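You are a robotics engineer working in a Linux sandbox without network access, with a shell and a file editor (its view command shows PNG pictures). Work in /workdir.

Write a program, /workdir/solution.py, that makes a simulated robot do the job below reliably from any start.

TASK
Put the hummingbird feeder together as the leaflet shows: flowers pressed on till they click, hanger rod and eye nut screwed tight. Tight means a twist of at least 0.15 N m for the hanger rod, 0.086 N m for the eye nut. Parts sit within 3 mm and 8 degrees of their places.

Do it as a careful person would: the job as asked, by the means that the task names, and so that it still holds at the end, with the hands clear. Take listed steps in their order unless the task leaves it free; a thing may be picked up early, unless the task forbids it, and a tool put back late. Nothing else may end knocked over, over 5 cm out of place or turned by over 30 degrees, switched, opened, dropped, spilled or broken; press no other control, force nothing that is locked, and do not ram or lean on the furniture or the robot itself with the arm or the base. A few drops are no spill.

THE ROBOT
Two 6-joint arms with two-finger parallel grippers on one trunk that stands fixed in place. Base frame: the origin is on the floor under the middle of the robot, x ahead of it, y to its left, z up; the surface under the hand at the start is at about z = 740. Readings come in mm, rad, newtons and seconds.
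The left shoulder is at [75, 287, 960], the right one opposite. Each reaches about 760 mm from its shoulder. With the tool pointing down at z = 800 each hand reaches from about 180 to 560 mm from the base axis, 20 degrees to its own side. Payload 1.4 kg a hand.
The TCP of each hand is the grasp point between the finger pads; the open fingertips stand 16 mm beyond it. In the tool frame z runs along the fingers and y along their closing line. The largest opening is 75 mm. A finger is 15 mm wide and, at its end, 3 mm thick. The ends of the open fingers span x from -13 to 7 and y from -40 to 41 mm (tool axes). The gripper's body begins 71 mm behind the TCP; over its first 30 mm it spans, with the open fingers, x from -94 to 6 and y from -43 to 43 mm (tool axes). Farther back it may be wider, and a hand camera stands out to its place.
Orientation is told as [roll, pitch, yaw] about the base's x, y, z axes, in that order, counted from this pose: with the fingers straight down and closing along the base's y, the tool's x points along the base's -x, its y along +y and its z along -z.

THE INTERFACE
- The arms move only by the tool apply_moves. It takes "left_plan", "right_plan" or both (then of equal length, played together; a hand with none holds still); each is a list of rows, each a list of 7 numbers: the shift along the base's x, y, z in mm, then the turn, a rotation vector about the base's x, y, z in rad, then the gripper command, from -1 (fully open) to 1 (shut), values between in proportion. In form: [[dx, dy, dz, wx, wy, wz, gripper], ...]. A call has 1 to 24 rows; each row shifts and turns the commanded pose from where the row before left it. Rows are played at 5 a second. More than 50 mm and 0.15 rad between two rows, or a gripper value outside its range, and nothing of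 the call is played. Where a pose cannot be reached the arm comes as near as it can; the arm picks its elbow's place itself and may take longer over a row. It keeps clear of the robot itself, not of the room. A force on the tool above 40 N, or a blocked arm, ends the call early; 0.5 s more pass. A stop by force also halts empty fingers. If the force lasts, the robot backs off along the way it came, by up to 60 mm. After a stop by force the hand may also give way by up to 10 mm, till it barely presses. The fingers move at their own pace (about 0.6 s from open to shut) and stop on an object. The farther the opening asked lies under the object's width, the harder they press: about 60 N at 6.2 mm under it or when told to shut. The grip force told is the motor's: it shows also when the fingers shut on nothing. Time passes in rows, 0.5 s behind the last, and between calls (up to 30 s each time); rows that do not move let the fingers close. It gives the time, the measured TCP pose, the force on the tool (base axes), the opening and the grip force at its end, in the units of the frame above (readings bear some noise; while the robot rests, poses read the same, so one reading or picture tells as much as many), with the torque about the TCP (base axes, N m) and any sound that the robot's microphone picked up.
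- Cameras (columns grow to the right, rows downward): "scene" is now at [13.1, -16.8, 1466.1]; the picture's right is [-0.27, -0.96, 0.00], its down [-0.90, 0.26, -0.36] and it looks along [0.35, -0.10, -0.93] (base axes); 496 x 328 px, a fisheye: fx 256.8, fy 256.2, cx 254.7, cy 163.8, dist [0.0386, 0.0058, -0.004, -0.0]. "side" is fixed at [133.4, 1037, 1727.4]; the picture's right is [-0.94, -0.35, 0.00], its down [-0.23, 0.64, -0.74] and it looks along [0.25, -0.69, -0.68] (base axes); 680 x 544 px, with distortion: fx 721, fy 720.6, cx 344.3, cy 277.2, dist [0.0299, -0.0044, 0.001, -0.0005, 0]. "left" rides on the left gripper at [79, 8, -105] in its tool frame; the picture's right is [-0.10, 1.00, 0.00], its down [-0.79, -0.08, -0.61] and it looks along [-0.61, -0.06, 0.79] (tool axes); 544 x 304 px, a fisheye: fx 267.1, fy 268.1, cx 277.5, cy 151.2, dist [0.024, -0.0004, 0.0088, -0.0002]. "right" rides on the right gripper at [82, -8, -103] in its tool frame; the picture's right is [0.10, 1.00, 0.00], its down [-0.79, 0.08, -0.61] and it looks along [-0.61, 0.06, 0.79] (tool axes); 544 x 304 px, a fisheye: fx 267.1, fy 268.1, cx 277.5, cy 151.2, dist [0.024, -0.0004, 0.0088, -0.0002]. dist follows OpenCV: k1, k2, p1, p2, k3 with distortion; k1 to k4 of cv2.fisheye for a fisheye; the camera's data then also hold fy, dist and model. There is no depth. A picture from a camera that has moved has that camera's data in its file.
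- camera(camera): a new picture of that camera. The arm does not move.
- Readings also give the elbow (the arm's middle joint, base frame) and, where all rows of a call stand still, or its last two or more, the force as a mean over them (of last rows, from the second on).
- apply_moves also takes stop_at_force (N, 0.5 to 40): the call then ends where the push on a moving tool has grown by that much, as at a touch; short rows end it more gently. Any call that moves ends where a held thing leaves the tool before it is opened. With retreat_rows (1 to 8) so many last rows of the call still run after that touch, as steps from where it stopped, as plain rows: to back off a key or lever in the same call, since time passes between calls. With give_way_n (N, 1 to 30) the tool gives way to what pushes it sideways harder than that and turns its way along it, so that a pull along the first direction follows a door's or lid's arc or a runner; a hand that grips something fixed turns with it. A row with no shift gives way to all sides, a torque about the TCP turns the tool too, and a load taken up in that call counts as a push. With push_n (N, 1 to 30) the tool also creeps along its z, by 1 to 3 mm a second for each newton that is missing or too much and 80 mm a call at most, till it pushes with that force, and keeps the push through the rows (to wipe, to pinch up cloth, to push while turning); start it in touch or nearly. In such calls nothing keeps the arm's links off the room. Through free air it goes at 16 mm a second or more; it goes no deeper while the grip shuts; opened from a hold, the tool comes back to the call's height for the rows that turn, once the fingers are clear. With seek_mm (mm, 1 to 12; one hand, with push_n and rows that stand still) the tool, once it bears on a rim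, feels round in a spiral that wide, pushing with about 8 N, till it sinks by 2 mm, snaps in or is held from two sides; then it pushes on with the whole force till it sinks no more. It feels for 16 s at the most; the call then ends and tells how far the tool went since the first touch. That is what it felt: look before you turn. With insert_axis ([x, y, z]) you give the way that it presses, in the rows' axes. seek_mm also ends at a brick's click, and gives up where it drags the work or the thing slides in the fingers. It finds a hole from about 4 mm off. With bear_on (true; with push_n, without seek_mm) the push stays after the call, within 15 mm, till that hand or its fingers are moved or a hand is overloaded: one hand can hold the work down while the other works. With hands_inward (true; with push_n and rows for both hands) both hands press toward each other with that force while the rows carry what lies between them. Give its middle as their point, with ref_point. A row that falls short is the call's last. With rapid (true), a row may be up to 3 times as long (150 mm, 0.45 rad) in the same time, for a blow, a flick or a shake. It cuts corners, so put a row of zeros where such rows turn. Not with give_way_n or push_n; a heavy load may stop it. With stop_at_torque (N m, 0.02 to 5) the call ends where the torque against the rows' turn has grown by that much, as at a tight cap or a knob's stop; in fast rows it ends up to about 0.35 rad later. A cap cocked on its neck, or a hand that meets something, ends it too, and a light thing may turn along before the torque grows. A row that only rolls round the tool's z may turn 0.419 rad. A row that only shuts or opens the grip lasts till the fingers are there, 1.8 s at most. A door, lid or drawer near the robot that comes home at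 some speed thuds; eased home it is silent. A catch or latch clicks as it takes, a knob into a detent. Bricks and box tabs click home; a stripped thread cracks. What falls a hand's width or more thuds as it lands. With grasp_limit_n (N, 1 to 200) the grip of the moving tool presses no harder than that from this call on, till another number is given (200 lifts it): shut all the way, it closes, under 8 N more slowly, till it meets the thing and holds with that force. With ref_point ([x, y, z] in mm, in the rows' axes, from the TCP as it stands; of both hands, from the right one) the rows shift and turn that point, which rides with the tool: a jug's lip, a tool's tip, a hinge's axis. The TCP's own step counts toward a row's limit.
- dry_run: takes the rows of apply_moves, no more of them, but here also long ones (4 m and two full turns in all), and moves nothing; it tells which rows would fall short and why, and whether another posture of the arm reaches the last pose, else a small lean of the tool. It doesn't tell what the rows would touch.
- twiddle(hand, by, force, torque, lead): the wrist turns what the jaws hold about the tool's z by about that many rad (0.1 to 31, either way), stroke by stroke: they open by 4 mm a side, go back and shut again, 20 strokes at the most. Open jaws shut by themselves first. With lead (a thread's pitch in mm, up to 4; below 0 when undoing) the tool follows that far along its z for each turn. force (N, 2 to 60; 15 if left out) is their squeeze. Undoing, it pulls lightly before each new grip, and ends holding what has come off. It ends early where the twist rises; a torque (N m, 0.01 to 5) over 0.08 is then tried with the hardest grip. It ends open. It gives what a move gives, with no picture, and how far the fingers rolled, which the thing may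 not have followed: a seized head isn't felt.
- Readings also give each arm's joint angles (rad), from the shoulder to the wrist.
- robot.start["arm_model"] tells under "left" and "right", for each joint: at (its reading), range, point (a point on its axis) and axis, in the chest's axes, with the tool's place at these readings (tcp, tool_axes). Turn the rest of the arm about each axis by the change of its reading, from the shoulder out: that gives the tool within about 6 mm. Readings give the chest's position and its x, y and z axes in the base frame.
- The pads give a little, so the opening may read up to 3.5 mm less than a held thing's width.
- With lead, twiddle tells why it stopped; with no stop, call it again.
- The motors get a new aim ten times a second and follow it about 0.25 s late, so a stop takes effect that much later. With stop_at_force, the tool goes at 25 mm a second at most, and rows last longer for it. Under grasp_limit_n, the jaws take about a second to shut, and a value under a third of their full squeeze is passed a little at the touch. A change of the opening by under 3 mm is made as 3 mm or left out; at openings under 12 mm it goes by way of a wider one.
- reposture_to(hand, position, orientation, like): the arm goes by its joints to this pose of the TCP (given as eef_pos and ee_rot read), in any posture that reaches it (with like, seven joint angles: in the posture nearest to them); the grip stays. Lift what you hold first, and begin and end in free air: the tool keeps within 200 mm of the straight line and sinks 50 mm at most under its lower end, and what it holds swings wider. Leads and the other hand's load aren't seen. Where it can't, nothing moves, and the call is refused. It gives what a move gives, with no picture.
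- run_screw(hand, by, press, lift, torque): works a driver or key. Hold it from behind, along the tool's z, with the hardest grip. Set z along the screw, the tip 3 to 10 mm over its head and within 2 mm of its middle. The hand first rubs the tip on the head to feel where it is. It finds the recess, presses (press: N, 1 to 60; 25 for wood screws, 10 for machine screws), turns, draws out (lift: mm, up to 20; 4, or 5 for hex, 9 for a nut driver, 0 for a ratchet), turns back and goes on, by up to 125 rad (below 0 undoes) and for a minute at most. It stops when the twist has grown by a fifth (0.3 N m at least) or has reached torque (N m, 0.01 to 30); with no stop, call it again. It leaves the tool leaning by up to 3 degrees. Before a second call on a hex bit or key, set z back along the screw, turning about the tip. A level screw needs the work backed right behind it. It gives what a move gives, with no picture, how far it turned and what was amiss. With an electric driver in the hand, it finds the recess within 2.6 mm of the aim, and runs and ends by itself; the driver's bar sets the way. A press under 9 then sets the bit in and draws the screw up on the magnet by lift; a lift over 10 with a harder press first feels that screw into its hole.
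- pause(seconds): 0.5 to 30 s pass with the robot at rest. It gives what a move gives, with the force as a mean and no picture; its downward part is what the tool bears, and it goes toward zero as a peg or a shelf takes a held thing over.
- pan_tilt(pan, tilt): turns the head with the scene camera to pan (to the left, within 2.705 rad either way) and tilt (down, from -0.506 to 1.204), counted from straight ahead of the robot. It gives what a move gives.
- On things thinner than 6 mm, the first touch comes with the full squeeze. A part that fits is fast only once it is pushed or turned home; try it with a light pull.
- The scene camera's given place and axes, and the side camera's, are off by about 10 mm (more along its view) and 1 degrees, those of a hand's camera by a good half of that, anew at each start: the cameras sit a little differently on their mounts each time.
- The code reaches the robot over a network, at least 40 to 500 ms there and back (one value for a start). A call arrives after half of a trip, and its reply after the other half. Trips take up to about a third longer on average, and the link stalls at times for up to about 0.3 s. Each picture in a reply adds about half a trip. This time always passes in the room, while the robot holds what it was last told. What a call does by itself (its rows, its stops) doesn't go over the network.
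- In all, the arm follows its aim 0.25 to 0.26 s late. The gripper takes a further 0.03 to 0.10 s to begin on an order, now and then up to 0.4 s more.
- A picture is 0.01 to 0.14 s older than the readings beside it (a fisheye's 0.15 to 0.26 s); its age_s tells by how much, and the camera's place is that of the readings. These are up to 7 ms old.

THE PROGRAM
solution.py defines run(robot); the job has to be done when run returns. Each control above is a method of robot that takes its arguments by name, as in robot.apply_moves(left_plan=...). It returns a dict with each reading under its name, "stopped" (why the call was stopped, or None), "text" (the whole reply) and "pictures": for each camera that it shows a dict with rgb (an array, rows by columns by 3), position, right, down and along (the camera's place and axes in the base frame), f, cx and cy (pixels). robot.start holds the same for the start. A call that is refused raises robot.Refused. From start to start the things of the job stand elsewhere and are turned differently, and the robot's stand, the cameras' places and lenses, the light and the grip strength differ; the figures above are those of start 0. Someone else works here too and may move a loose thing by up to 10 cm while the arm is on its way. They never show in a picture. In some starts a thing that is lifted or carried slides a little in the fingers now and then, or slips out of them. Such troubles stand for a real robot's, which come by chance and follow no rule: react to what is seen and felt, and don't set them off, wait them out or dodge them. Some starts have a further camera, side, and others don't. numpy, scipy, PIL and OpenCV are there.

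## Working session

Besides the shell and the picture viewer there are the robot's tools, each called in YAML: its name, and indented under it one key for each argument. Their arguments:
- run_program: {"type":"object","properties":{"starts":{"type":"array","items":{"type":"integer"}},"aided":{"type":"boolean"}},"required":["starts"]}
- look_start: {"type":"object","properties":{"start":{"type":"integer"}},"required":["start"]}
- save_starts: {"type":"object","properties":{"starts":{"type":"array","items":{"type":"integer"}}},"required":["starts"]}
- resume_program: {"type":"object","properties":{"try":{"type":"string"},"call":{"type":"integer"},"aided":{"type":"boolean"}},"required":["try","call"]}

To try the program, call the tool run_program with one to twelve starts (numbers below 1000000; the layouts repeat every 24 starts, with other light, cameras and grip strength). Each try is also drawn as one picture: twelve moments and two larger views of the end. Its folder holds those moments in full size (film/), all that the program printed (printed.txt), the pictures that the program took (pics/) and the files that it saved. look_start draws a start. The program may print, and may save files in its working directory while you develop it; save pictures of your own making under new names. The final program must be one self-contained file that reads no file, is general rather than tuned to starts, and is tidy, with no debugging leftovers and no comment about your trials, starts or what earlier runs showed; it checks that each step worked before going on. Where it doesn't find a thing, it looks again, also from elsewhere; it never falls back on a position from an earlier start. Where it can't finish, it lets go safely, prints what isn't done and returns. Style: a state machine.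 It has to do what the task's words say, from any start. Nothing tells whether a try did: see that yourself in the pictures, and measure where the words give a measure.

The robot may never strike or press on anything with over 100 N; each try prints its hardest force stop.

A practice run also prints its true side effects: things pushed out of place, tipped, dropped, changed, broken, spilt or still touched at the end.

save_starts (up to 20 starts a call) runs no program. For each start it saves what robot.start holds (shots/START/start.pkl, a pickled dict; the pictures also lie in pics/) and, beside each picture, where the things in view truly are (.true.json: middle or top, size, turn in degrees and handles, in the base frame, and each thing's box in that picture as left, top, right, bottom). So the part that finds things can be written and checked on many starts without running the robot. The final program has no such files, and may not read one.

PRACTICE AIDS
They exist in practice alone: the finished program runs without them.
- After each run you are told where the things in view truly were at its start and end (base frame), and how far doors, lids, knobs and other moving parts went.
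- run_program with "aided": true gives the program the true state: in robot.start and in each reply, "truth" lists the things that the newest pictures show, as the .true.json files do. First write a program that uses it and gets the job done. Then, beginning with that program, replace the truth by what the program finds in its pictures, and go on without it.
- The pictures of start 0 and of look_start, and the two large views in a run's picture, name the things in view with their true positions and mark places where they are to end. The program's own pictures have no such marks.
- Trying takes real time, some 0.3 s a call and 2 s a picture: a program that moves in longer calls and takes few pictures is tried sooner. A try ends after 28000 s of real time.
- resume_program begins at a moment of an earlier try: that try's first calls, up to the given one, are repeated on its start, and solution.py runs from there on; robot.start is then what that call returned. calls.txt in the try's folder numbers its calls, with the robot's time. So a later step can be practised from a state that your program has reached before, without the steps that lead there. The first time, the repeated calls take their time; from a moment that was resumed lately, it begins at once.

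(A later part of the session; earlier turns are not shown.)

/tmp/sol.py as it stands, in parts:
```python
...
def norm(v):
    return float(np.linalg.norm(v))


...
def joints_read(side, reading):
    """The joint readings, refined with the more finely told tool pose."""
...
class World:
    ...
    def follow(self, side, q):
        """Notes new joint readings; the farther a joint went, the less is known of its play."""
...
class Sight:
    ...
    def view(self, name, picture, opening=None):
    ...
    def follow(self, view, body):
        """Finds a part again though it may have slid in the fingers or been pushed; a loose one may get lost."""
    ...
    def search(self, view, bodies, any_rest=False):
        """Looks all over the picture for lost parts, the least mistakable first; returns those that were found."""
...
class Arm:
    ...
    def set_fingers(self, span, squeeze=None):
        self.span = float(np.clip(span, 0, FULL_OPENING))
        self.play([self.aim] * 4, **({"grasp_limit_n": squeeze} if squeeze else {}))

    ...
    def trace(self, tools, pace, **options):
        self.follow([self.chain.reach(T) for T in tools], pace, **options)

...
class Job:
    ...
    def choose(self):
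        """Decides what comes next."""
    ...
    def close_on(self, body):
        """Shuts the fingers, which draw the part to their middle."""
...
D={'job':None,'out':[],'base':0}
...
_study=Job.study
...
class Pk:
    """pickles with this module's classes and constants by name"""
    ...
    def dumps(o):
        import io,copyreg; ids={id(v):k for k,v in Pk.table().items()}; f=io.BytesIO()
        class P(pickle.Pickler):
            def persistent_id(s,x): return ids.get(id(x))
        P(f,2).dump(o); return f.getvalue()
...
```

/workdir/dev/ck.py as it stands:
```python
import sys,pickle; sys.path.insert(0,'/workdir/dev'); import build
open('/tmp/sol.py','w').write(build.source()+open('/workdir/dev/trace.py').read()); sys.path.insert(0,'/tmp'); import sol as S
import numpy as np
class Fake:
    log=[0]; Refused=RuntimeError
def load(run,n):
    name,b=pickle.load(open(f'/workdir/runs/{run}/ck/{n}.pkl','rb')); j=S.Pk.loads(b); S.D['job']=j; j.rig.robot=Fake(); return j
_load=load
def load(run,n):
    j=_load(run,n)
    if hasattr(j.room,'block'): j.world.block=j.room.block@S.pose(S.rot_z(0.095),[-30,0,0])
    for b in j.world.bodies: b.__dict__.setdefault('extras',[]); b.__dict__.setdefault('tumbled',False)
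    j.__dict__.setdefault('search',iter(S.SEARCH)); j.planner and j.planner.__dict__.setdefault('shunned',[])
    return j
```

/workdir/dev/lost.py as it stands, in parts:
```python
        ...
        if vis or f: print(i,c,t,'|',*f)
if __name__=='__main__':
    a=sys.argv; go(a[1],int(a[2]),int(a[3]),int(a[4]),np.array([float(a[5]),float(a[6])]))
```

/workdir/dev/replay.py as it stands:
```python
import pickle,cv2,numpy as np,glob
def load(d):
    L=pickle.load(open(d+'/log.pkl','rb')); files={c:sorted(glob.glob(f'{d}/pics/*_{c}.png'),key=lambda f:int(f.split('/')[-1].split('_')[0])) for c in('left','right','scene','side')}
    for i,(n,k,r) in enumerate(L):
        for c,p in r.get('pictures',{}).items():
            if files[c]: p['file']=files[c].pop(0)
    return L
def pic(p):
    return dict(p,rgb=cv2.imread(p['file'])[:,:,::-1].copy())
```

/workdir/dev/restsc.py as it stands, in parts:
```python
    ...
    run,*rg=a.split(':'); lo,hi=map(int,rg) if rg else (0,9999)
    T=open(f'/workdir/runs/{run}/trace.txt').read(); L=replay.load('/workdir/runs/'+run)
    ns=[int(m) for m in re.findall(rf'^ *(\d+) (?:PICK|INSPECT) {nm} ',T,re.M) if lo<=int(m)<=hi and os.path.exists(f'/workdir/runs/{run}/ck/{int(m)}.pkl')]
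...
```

View /tmp/m.png

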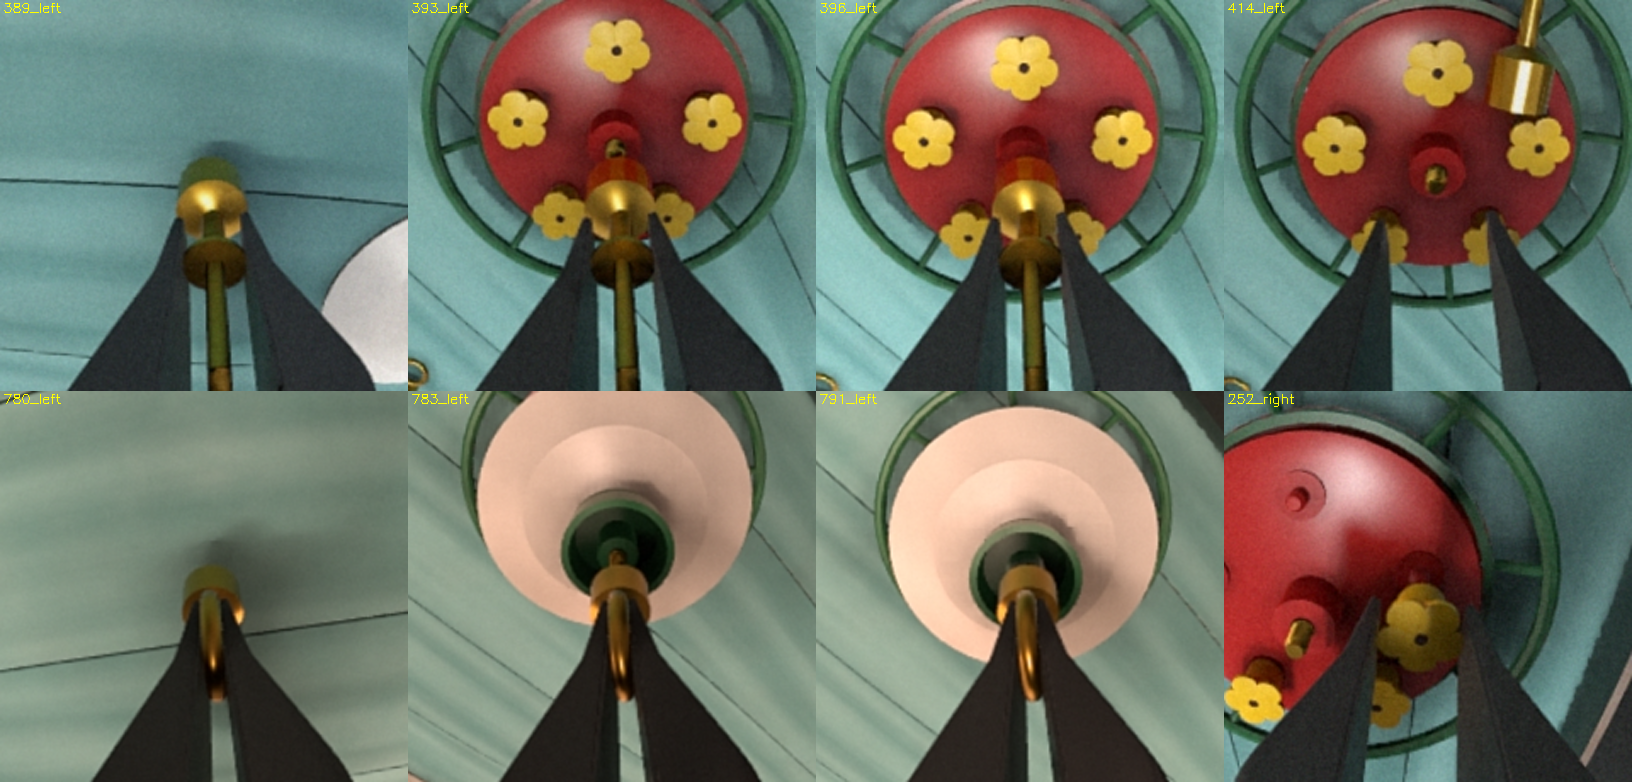

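```bash
cd /workdir; cat > dev/jumps.py <<'EOF'
import glob,re,sys,numpy as np
H={'dish':62,'cove':16,'flow':17.5,'rod':50.7,'guar':27,'moat':20,'nut':36}; N=0
for f in sorted(glob.glob(f'/workdir/runs/{sys.argv[1]}_*/trace.txt')):
    last=None; drop='left the tool' in open(f).read()
    for l in open(f):
        m=re.match(r' *(\d+) ([A-Z_]+) ?([a-z]*)',l)
        if m:
            st=m.group(2)
            if st in('PICK','REGRIP'): last=None; part=m.group(3); k=0
        m=re.search(r'inhand \[(.*?)\] \[(.*?)\]',l)
        if m and part in H:
            o,a=(np.array(x.split(),float) for x in m.groups()); p=o+a*H[part]/1e3; k+=1
            if last is not None:
                d=p-last[0]; N+=1; ray=p-[79,0,-105]; ray/=np.linalg.norm(ray); rot=np.cross(last[1],a)[1]/1e3
                if np.linalg.norm(d)>1.3 or abs(rot)>60: print(f.split('/')[-2].replace('_start',':')+'D'*drop,l.split()[0],st[:3],part,f'#{k} ax{a[0]:.0f} d {d[0]:.1f} {d[2]:.1f} al {d@ray:.1f} ac {np.cross(ray,d)[1]:.1f} r {rot:.0f}')
            last=p,a
print(N)
EOF
python dev/jumps.py '03[2-478]'
```

```text
032:11 48 SET dish #2 ax23 d 0.9 19.7 al 16.1 ac 11.5 r -11
032:11 377 FIT rod #2 ax20 d 1.1 -1.3 al -1.7 ac 0.1 r -14
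032:11 661 FIT nut #3 ax71 d 0.7 -1.1 al -1.3 ac -0.1 r -9
032:114 49 SET dish #2 ax-196 d 0.6 4.9 al 3.6 ac 3.3 r -2
032:114 147 FIT flow #3 ax70 d 1.4 -0.9 al -1.5 ac 0.7 r -58
032:114 160 FIT flow #5 ax10 d -1.4 0.8 al 1.5 ac -0.7 r 71
032:123 363 SET rod #2 ax-511 d -2.7 1.2 al 2.7 ac -1.3 r 66
032:123 566 SET moat #2 ax-592 d -0.4 1.3 al 1.2 ac 0.4 r 22
032:158 329 FIT flow #3 ax21 d 1.1 -0.2 al -0.8 ac 0.8 r -62
032:158 367 SET rod #2 ax-524 d -2.8 -3.5 al -1.1 ac -4.4 r 55
032:158 394 FIT rod #2 ax-2 d 1.2 -0.6 al -1.2 ac 0.6 r -33
032:158 561 SET moat #2 ax-195 d 1.4 -3.5 al -3.6 ac -0.9 r -37
032:158 649 SET nut #2 ax713 d 0.9 -1.0 al -1.4 ac 0.2 r 21
032:189D 659 SET nut #2 ax703 d 0.8 -0.7 al -1.0 ac 0.3 r 133
032:22D 836 SET nut #2 ax662 d 1.3 -2.5 al -2.8 ac -0.2 r 80
032:33 697 FIT nut #2 ax-35 d -0.9 3.4 al 3.3 ac 1.3 r 51
032:33 700 FIT nut #3 ax-3 d 0.7 -3.4 al -3.2 ac -1.5 r -31
032:73D 67 SET dish #2 ax-197 d 0.4 1.9 al 1.2 ac 1.4 r -3
032:73D 386 SET rod #2 ax-477 d 2.2 -0.6 al -1.8 ac 1.5 r -41
032:73D 408 FIT rod #2 ax1 d 1.9 0.9 al -0.4 ac 2.1 r 6
032:82D 302 SET rod #2 ax-837 d -2.7 2.9 al 4.0 ac -0.4 r -21
032:82D 563 SET nut #2 ax-905 d 1.8 -1.4 al -2.2 ac 0.5 r 18
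032:88D 654 FIT moat #2 ax-99 d 0.1 -0.1 al -0.1 ac 0.0 r 95
032:88D 750 SET nut #2 ax702 d 2.3 -3.3 al -4.0 ac 0.1 r 135
032:88D 771 FIT nut #2 ax-24 d -1.6 0.5 al 1.4 ac -1.0 r 53
033:240 369 FIT rod #3 ax3 d -0.8 2.5 al 2.5 ac 0.8 r -2
033:240 605 SET nut #2 ax712 d 1.8 -1.4 al -2.1 ac 0.8 r 24
033:242 71 SET dish #2 ax-374 d 4.6 0.4 al -2.4 ac 4.0 r -57
033:242 546 FIT moat #2 ax1 d 1.6 -3.7 al -3.9 ac -0.9 r -35
033:242 576 SET nut #2 ax720 d -0.4 1.3 al 1.3 ac 0.4 r -6
033:242 602 FIT nut #3 ax71 d 0.8 -1.3 al -1.5 ac -0.2 r -5
033:244 271 FIT flow #3 ax40 d 1.2 -1.0 al -1.5 ac 0.4 r -45
033:244 578 SET nut #2 ax700 d 2.3 -3.0 al -3.8 ac 0.3 r 13
033:245 116 FIT cove #3 ax-16 d -0.0 4.1 al 3.5 ac 2.2 r 21
033:247 357 FIT rod #2 ax-7 d -1.6 2.7 al 3.1 ac 0.4 r 9
033:253D 330 FIT flow #3 ax58 d 0.9 0.3 al -0.2 ac 0.9 r -84
033:255 105 SET cove #2 ax-615 d 5.9 9.6 al 5.3 ac 9.9 r -46
033:255 362 SET rod #2 ax-816 d -2.3 0.8 al 2.0 ac -1.4 r 54
033:257 268 FIT flow #2 ax42 d 1.4 -0.6 al -1.3 ac 0.8 r -62
033:257 307 FIT flow #3 ax-52 d -0.0 -1.4 al -1.1 ac -0.8 r 87
033:257 374 FIT rod #2 ax1 d 0.7 -2.2 al -2.2 ac -0.7 r 5
033:257 550 FIT moat #2 ax-6 d -0.1 -2.3 al -1.7 ac -1.4 r -10
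033:263 178 FIT flow #2 ax-55 d 0.4 -1.3 al -1.3 ac -0.4 r 56
033:263 562 SET nut #2 ax709 d 3.1 -4.3 al -5.2 ac 0.3 r -10
034:273 166 FIT flow #3 ax-46 d -1.3 0.8 al 1.4 ac -0.6 r 56
034:273 319 SET flow #2 ax-425 d -0.7 1.1 al 1.3 ac 0.1 r 6
034:273 699 SET nut #2 ax950 d 0.2 -1.9 al -1.9 ac -0.6 r 45
034:274 355 FIT rod #3 ax6 d -0.6 1.8 al 1.8 ac 0.6 r -2
034:274 605 SET nut #2 ax713 d 0.8 -0.1 al -0.6 ac 0.6 r 91
034:278D 147 FIT flow #3 ax-60 d -0.4 -0.5 al -0.2 ac -0.6 r 66
034:278D 254 FIT flow #4 ax32 d 1.0 -0.4 al -0.9 ac 0.6 r -61
034:278D 256 FIT flow #5 ax-37 d 0.1 -1.5 al -1.3 ac -0.8 r 69
034:278D 346 FIT flow #2 ax-39 d 0.2 -1.6 al -1.4 ac -0.8 r 71
034:278D 595 FIT moat #2 ax-66 d -2.0 -1.2 al 0.2 ac -2.4 r 42
034:280 355 FIT rod #2 ax5 d -1.8 2.7 al 3.2 ac 0.2 r 13
034:280 622 FIT nut #2 ax2 d 0.6 1.6 al 0.9 ac 1.4 r 26
034:280 625 FIT nut #3 ax26 d 0.0 -2.8 al -2.3 ac -1.6 r -24
034:282 436 FIT rod #2 ax-6 d -1.6 2.8 al 3.2 ac 0.3 r 11
034:282 707 SET nut #2 ax684 d 1.4 -1.9 al -2.3 ac 0.2 r 19
034:283 128 FIT flow #2 ax56 d 1.0 0.0 al -0.5 ac 0.8 r -73
034:283 131 FIT flow #3 ax-12 d -0.9 0.2 al 0.7 ac -0.6 r 67
034:283 633 FIT nut #2 ax-25 d 0.7 1.6 al 0.9 ac 1.5 r 40
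034:284 44 SET flow #2 ax-48 d -1.6 1.6 al 2.2 ac -0.3 r 39
034:284 183 FIT flow #2 ax-52 d 0.9 -1.3 al -1.6 ac -0.0 r -10
034:285 659 FIT nut #3 ax-3 d -0.8 -2.4 al -1.4 ac -2.1 r 27
034:285 665 FIT nut #5 ax101 d 2.5 1.5 al -0.3 ac 2.9 r -110
037:0 205 SET moat #2 ax-500 d 1.0 0.7 al 0.0 ac 1.2 r 77
037:0 231 SET moat #2 ax-821 d 2.0 -4.3 al -4.6 ac -0.9 r -180
037:0 811 SET nut #2 ax672 d 3.5 -5.0 al -6.1 ac 0.3 r 31
037:10 52 SET rod #2 ax-843 d -2.0 2.4 al 3.1 ac -0.2 r -2
037:10 497 FIT rod #3 ax29 d -0.4 2.0 al 1.8 ac 0.9 r -14
037:10 664 SET moat #2 ax797 d -6.0 9.2 al 11.0 ac 0.7 r -229
037:12 337 FIT flow #2 ax-40 d -0.2 -0.7 al -0.5 ac -0.6 r 62
037:12 453 FIT flow #3 ax87 d 1.7 -1.4 al -2.1 ac 0.5 r -55
037:12 746 SET moat #2 ax-821 d -1.0 2.9 al 3.0 ac 0.9 r 46
037:12 800 SET nut #2 ax705 d 3.6 -4.8 al -6.0 ac 0.5 r 26
037:21 425 SET flow #2 ax-766 d -0.7 1.9 al 1.9 ac 0.5 r 99
037:21 715 SET nut #2 ax725 d 1.8 -1.3 al -2.0 ac 0.8 r 99
037:4D 195 FIT flow #2 ax38 d 0.8 0.0 al -0.4 ac 0.7 r -62
037:4D 667 SET nut #2 ax706 d 3.0 -3.8 al -4.8 ac 0.5 r 20
037:4D 691 FIT nut #2 ax-162 d 0.2 13.1 al 10.5 ac 7.7 r 10
037:4D 694 FIT nut #3 ax-85 d 1.4 1.1 al 0.1 ac 1.7 r -77
038:294 300 FIT flow #2 ax45 d 1.4 -1.1 al -1.7 ac 0.5 r -56
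038:295 350 FIT rod #3 ax18 d -2.1 5.0 al 5.2 ac 1.4 r -7
038:297 722 FIT nut #2 ax179 d 1.2 1.9 al 0.8 ac 2.1 r -156
038:297 730 FIT nut #5 ax150 d -8.6 21.6 al 22.6 ac 5.1 r 29
038:297 805 SET nut #2 ax718 d 1.7 -2.0 al -2.6 ac 0.4 r 97
038:298 578 SET nut #2 ax-911 d -0.0 -0.5 al -0.4 ac -0.3 r -9
038:298 626 FIT nut #3 ax4 d 0.6 -1.2 al -1.3 ac -0.3 r 1
038:299 230 FIT flow #2 ax103 d 2.6 -2.4 al -3.5 ac 0.7 r -61
038:299 233 FIT flow #3 ax-35 d -1.4 -0.3 al 0.6 ac -1.3 r 137
038:304 222 FIT flow #2 ax-53 d 0.8 -2.6 al -2.6 ac -0.8 r 69
038:307 281 SET rod #2 ax-893 d -0.7 2.0 al 2.1 ac 0.5 r 56
038:309D 423 FIT rod #2 ax9 d -0.7 2.3 al 2.3 ac 0.7 r -7
038:309D 642 SET nut #2 ax687 d 1.2 -1.7 al -2.1 ac 0.1 r 34
038:311 361 FIT rod #2 ax5 d -1.7 2.6 al 3.1 ac 0.2 r 13
038:311 529 FIT moat #2 ax-2 d -1.2 0.5 al 1.2 ac -0.6 r 0
038:311 567 SET nut #2 ax697 d 3.5 -5.3 al -6.3 ac 0.1 r 35
1443
```

```bash
cd /workdir
cat > dev/seg.py <<'EOF'
# caches, for each pick-to-seat stretch, the state right after the grip and the later events
import sys,os,re; sys.path.insert(0,'/workdir/dev')
from ck import *
import replay
os.makedirs('/tmp/seg',exist_ok=True); os.makedirs('/tmp/ag',exist_ok=True); os.chdir('/tmp/ag')
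Fake.slim=lambda s,r:r
def upd(j,r):
    j.rig.reading=r
    for x in S.SIDES: j.world.follow(x,S.joints_read(x,r))
def look(j,r,first):
    (c,p),=r['pictures'].items(); v=j.sight.view(c,replay.pic(p),j.arms[c].opening); return S._study(j,v,first,False)
if __name__=='__main__':
  for run in sys.argv[1:]:
    T=open(f'/workdir/runs/{run}/trace.txt').read().split('\n'); L=replay.load('/workdir/runs/'+run)
    st=[(int(m.group(1)),m.group(2),m.group(3),l) for l in T for m in [re.match(r' *(\d+) ([A-Z_]+) ?([a-z]*)',l)] if m]
    for a,b,c in zip(st,st[1:],st[2:]):
        if a[1]!='PICK' or b[1]!='FIT' or c[1] not in('PRESS','LEAVE','REGRIP'): continue
        try:
            j=load(run,a[0]); j.choose(); body=j.body; side=a[3].split()[4]; j.arm=j.arms[side]; j.arm.set_fingers=lambda *x:0
            j.grasp=load(run,b[0]).grasp; S.D['job']=j
            for i in range(a[0]+1,b[0]):
                if L[i][0]=='camera': look(j,L[i][2],(body,))
                else: upd(j,L[i][2])
                if 'grasp_limit_n' in L[i][1]: j.close_on(body); break
            del j.arm.set_fingers; j.rig.robot=None
            n1=max(int(l.split()[0]) for l in T if ' glide ' in l and b[0]<int(l.split()[0])<=c[0])
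            if c[1]=='REGRIP': n1+=1
            if c[1]=='PRESS': n1=next((k for k in range(n1,n1+6) if 'snap' in L[k][2]['text']),n1)
            pickle.dump((S.Pk.dumps(j),[(k,L[k][0],L[k][2]) for k in range(i+1,n1+1)],b[0]),open(f'/tmp/seg/{a[2]}-{run}-{a[0]}.pkl','wb'))
        except Exception as e: print(run,a[0],repr(e)[:80])
EOF
export OMP_NUM_THREADS=1 OPENBLAS_NUM_THREADS=1; (python dev/seg.py $(ls runs | grep -E "^03[238]") > /tmp/seg1.log 2>&1 &) ; sleep 5; timeout 560 python dev/seg.py $(ls runs | grep -E "^03[467]") 2>&1 | tail -5; ls /tmp/seg | wc -l; tail -3 /tmp/seg1.log
```

```text
516
```

```bash
cd /workdir; ls; wc -l src/*.py; ls /tmp/seg | wc -l; cat dev/seg.py
```

```text
bak
dev
pics
runs
shots
solution.py
src
start0
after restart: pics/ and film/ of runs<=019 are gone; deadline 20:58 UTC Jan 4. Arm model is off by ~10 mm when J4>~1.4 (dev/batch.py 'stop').
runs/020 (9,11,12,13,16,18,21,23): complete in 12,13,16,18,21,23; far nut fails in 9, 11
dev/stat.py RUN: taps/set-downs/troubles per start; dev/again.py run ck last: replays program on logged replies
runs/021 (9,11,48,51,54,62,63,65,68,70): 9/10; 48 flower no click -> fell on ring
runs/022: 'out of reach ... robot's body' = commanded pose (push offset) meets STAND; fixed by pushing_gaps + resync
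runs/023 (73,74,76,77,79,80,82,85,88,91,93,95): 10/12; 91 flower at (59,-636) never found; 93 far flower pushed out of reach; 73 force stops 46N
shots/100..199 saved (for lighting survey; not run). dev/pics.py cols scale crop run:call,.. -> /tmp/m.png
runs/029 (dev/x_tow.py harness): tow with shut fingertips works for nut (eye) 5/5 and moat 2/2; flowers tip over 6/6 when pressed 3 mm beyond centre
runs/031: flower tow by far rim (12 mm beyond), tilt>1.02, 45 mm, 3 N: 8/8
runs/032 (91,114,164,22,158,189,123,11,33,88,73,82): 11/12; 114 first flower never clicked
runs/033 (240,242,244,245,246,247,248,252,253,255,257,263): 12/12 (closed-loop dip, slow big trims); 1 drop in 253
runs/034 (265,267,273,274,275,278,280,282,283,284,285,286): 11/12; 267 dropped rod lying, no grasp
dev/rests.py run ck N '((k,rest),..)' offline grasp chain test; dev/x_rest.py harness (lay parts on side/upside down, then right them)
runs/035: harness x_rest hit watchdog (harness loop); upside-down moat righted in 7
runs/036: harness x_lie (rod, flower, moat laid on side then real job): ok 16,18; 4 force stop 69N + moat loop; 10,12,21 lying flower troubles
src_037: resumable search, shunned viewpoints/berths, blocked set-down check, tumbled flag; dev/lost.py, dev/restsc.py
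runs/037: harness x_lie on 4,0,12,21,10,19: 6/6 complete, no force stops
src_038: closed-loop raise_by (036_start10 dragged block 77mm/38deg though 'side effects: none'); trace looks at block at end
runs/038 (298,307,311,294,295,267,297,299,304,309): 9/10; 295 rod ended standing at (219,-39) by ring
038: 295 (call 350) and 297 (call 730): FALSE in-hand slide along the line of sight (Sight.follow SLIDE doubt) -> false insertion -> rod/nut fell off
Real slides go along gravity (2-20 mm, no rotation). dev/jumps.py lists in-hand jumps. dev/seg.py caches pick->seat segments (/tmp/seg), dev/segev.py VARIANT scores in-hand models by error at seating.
   195 src/p1_geometry.py
   378 src/p2_vision.py
   152 src/p3_parts.py
   211 src/p4_world.py
   266 src/p5_sight.py
   147 src/p6_room.py
   215 src/p7_arm.py
   332 src/p8_plan.py
   615 src/p9_job.py
  2511 total
537
# caches, for each pick-to-seat stretch, the state right after the grip and the later events
import sys,os,re; sys.path.insert(0,'/workdir/dev')
from ck import *
import replay
os.makedirs('/tmp/seg',exist_ok=True); os.makedirs('/tmp/ag',exist_ok=True); os.chdir('/tmp/ag')
Fake.slim=lambda s,r:r
def upd(j,r):
    j.rig.reading=r
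    for x in S.SIDES: j.world.follow(x,S.joints_read(x,r))
def look(j,r,first):
    (c,p),=r['pictures'].items(); v=j.sight.view(c,replay.pic(p),j.arms[c].opening); return S._study(j,v,first,False)
if __name__=='__main__':
  for run in sys.argv[1:]:
    T=open(f'/workdir/runs/{run}/trace.txt').read().split('\n'); L=replay.load('/workdir/runs/'+run)
    st=[(int(m.group(1)),m.group(2),m.group(3),l) for l in T for m in [re.match(r' *(\d+) ([A-Z_]+) ?([a-z]*)',l)] if m]
    for a,b,c in zip(st,st[1:],st[2:]):
        if a[1]!='PICK' or b[1]!='FIT' or c[1] not in('PRESS','LEAVE','REGRIP'): continue
        try:
            j=load(run,a[0]); j.choose(); body=j.body; side=a[3].split()[4]; j.arm=j.arms[side]; j.arm.set_fingers=lambda *x:0
            j.grasp=load(run,b[0]).grasp; S.D['job']=j
            for i in range(a[0]+1,b[0]):
                if L[i][0]=='camera': look(j,L[i][2],(body,))
                else: upd(j,L[i][2])
                if 'grasp_limit_n' in L[i][1]: j.close_on(body); break
            del j.arm.set_fingers; j.rig.robot=None
            n1=max(int(l.split()[0]) for l in T if ' glide ' in l and b[0]<int(l.split()[0])<=c[0])
            if c[1]=='REGRIP': n1+=1
            if c[1]=='PRESS': n1=next((k for k in range(n1,n1+6) if 'snap' in L[k][2]['text']),n1)
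            pickle.dump((S.Pk.dumps(j),[(k,L[k][0],L[k][2]) for k in range(i+1,n1+1)],b[0]),open(f'/tmp/seg/{a[2]}-{run}-{a[0]}.pkl','wb'))
        except Exception as e: print(run,a[0],repr(e)[:80])
```

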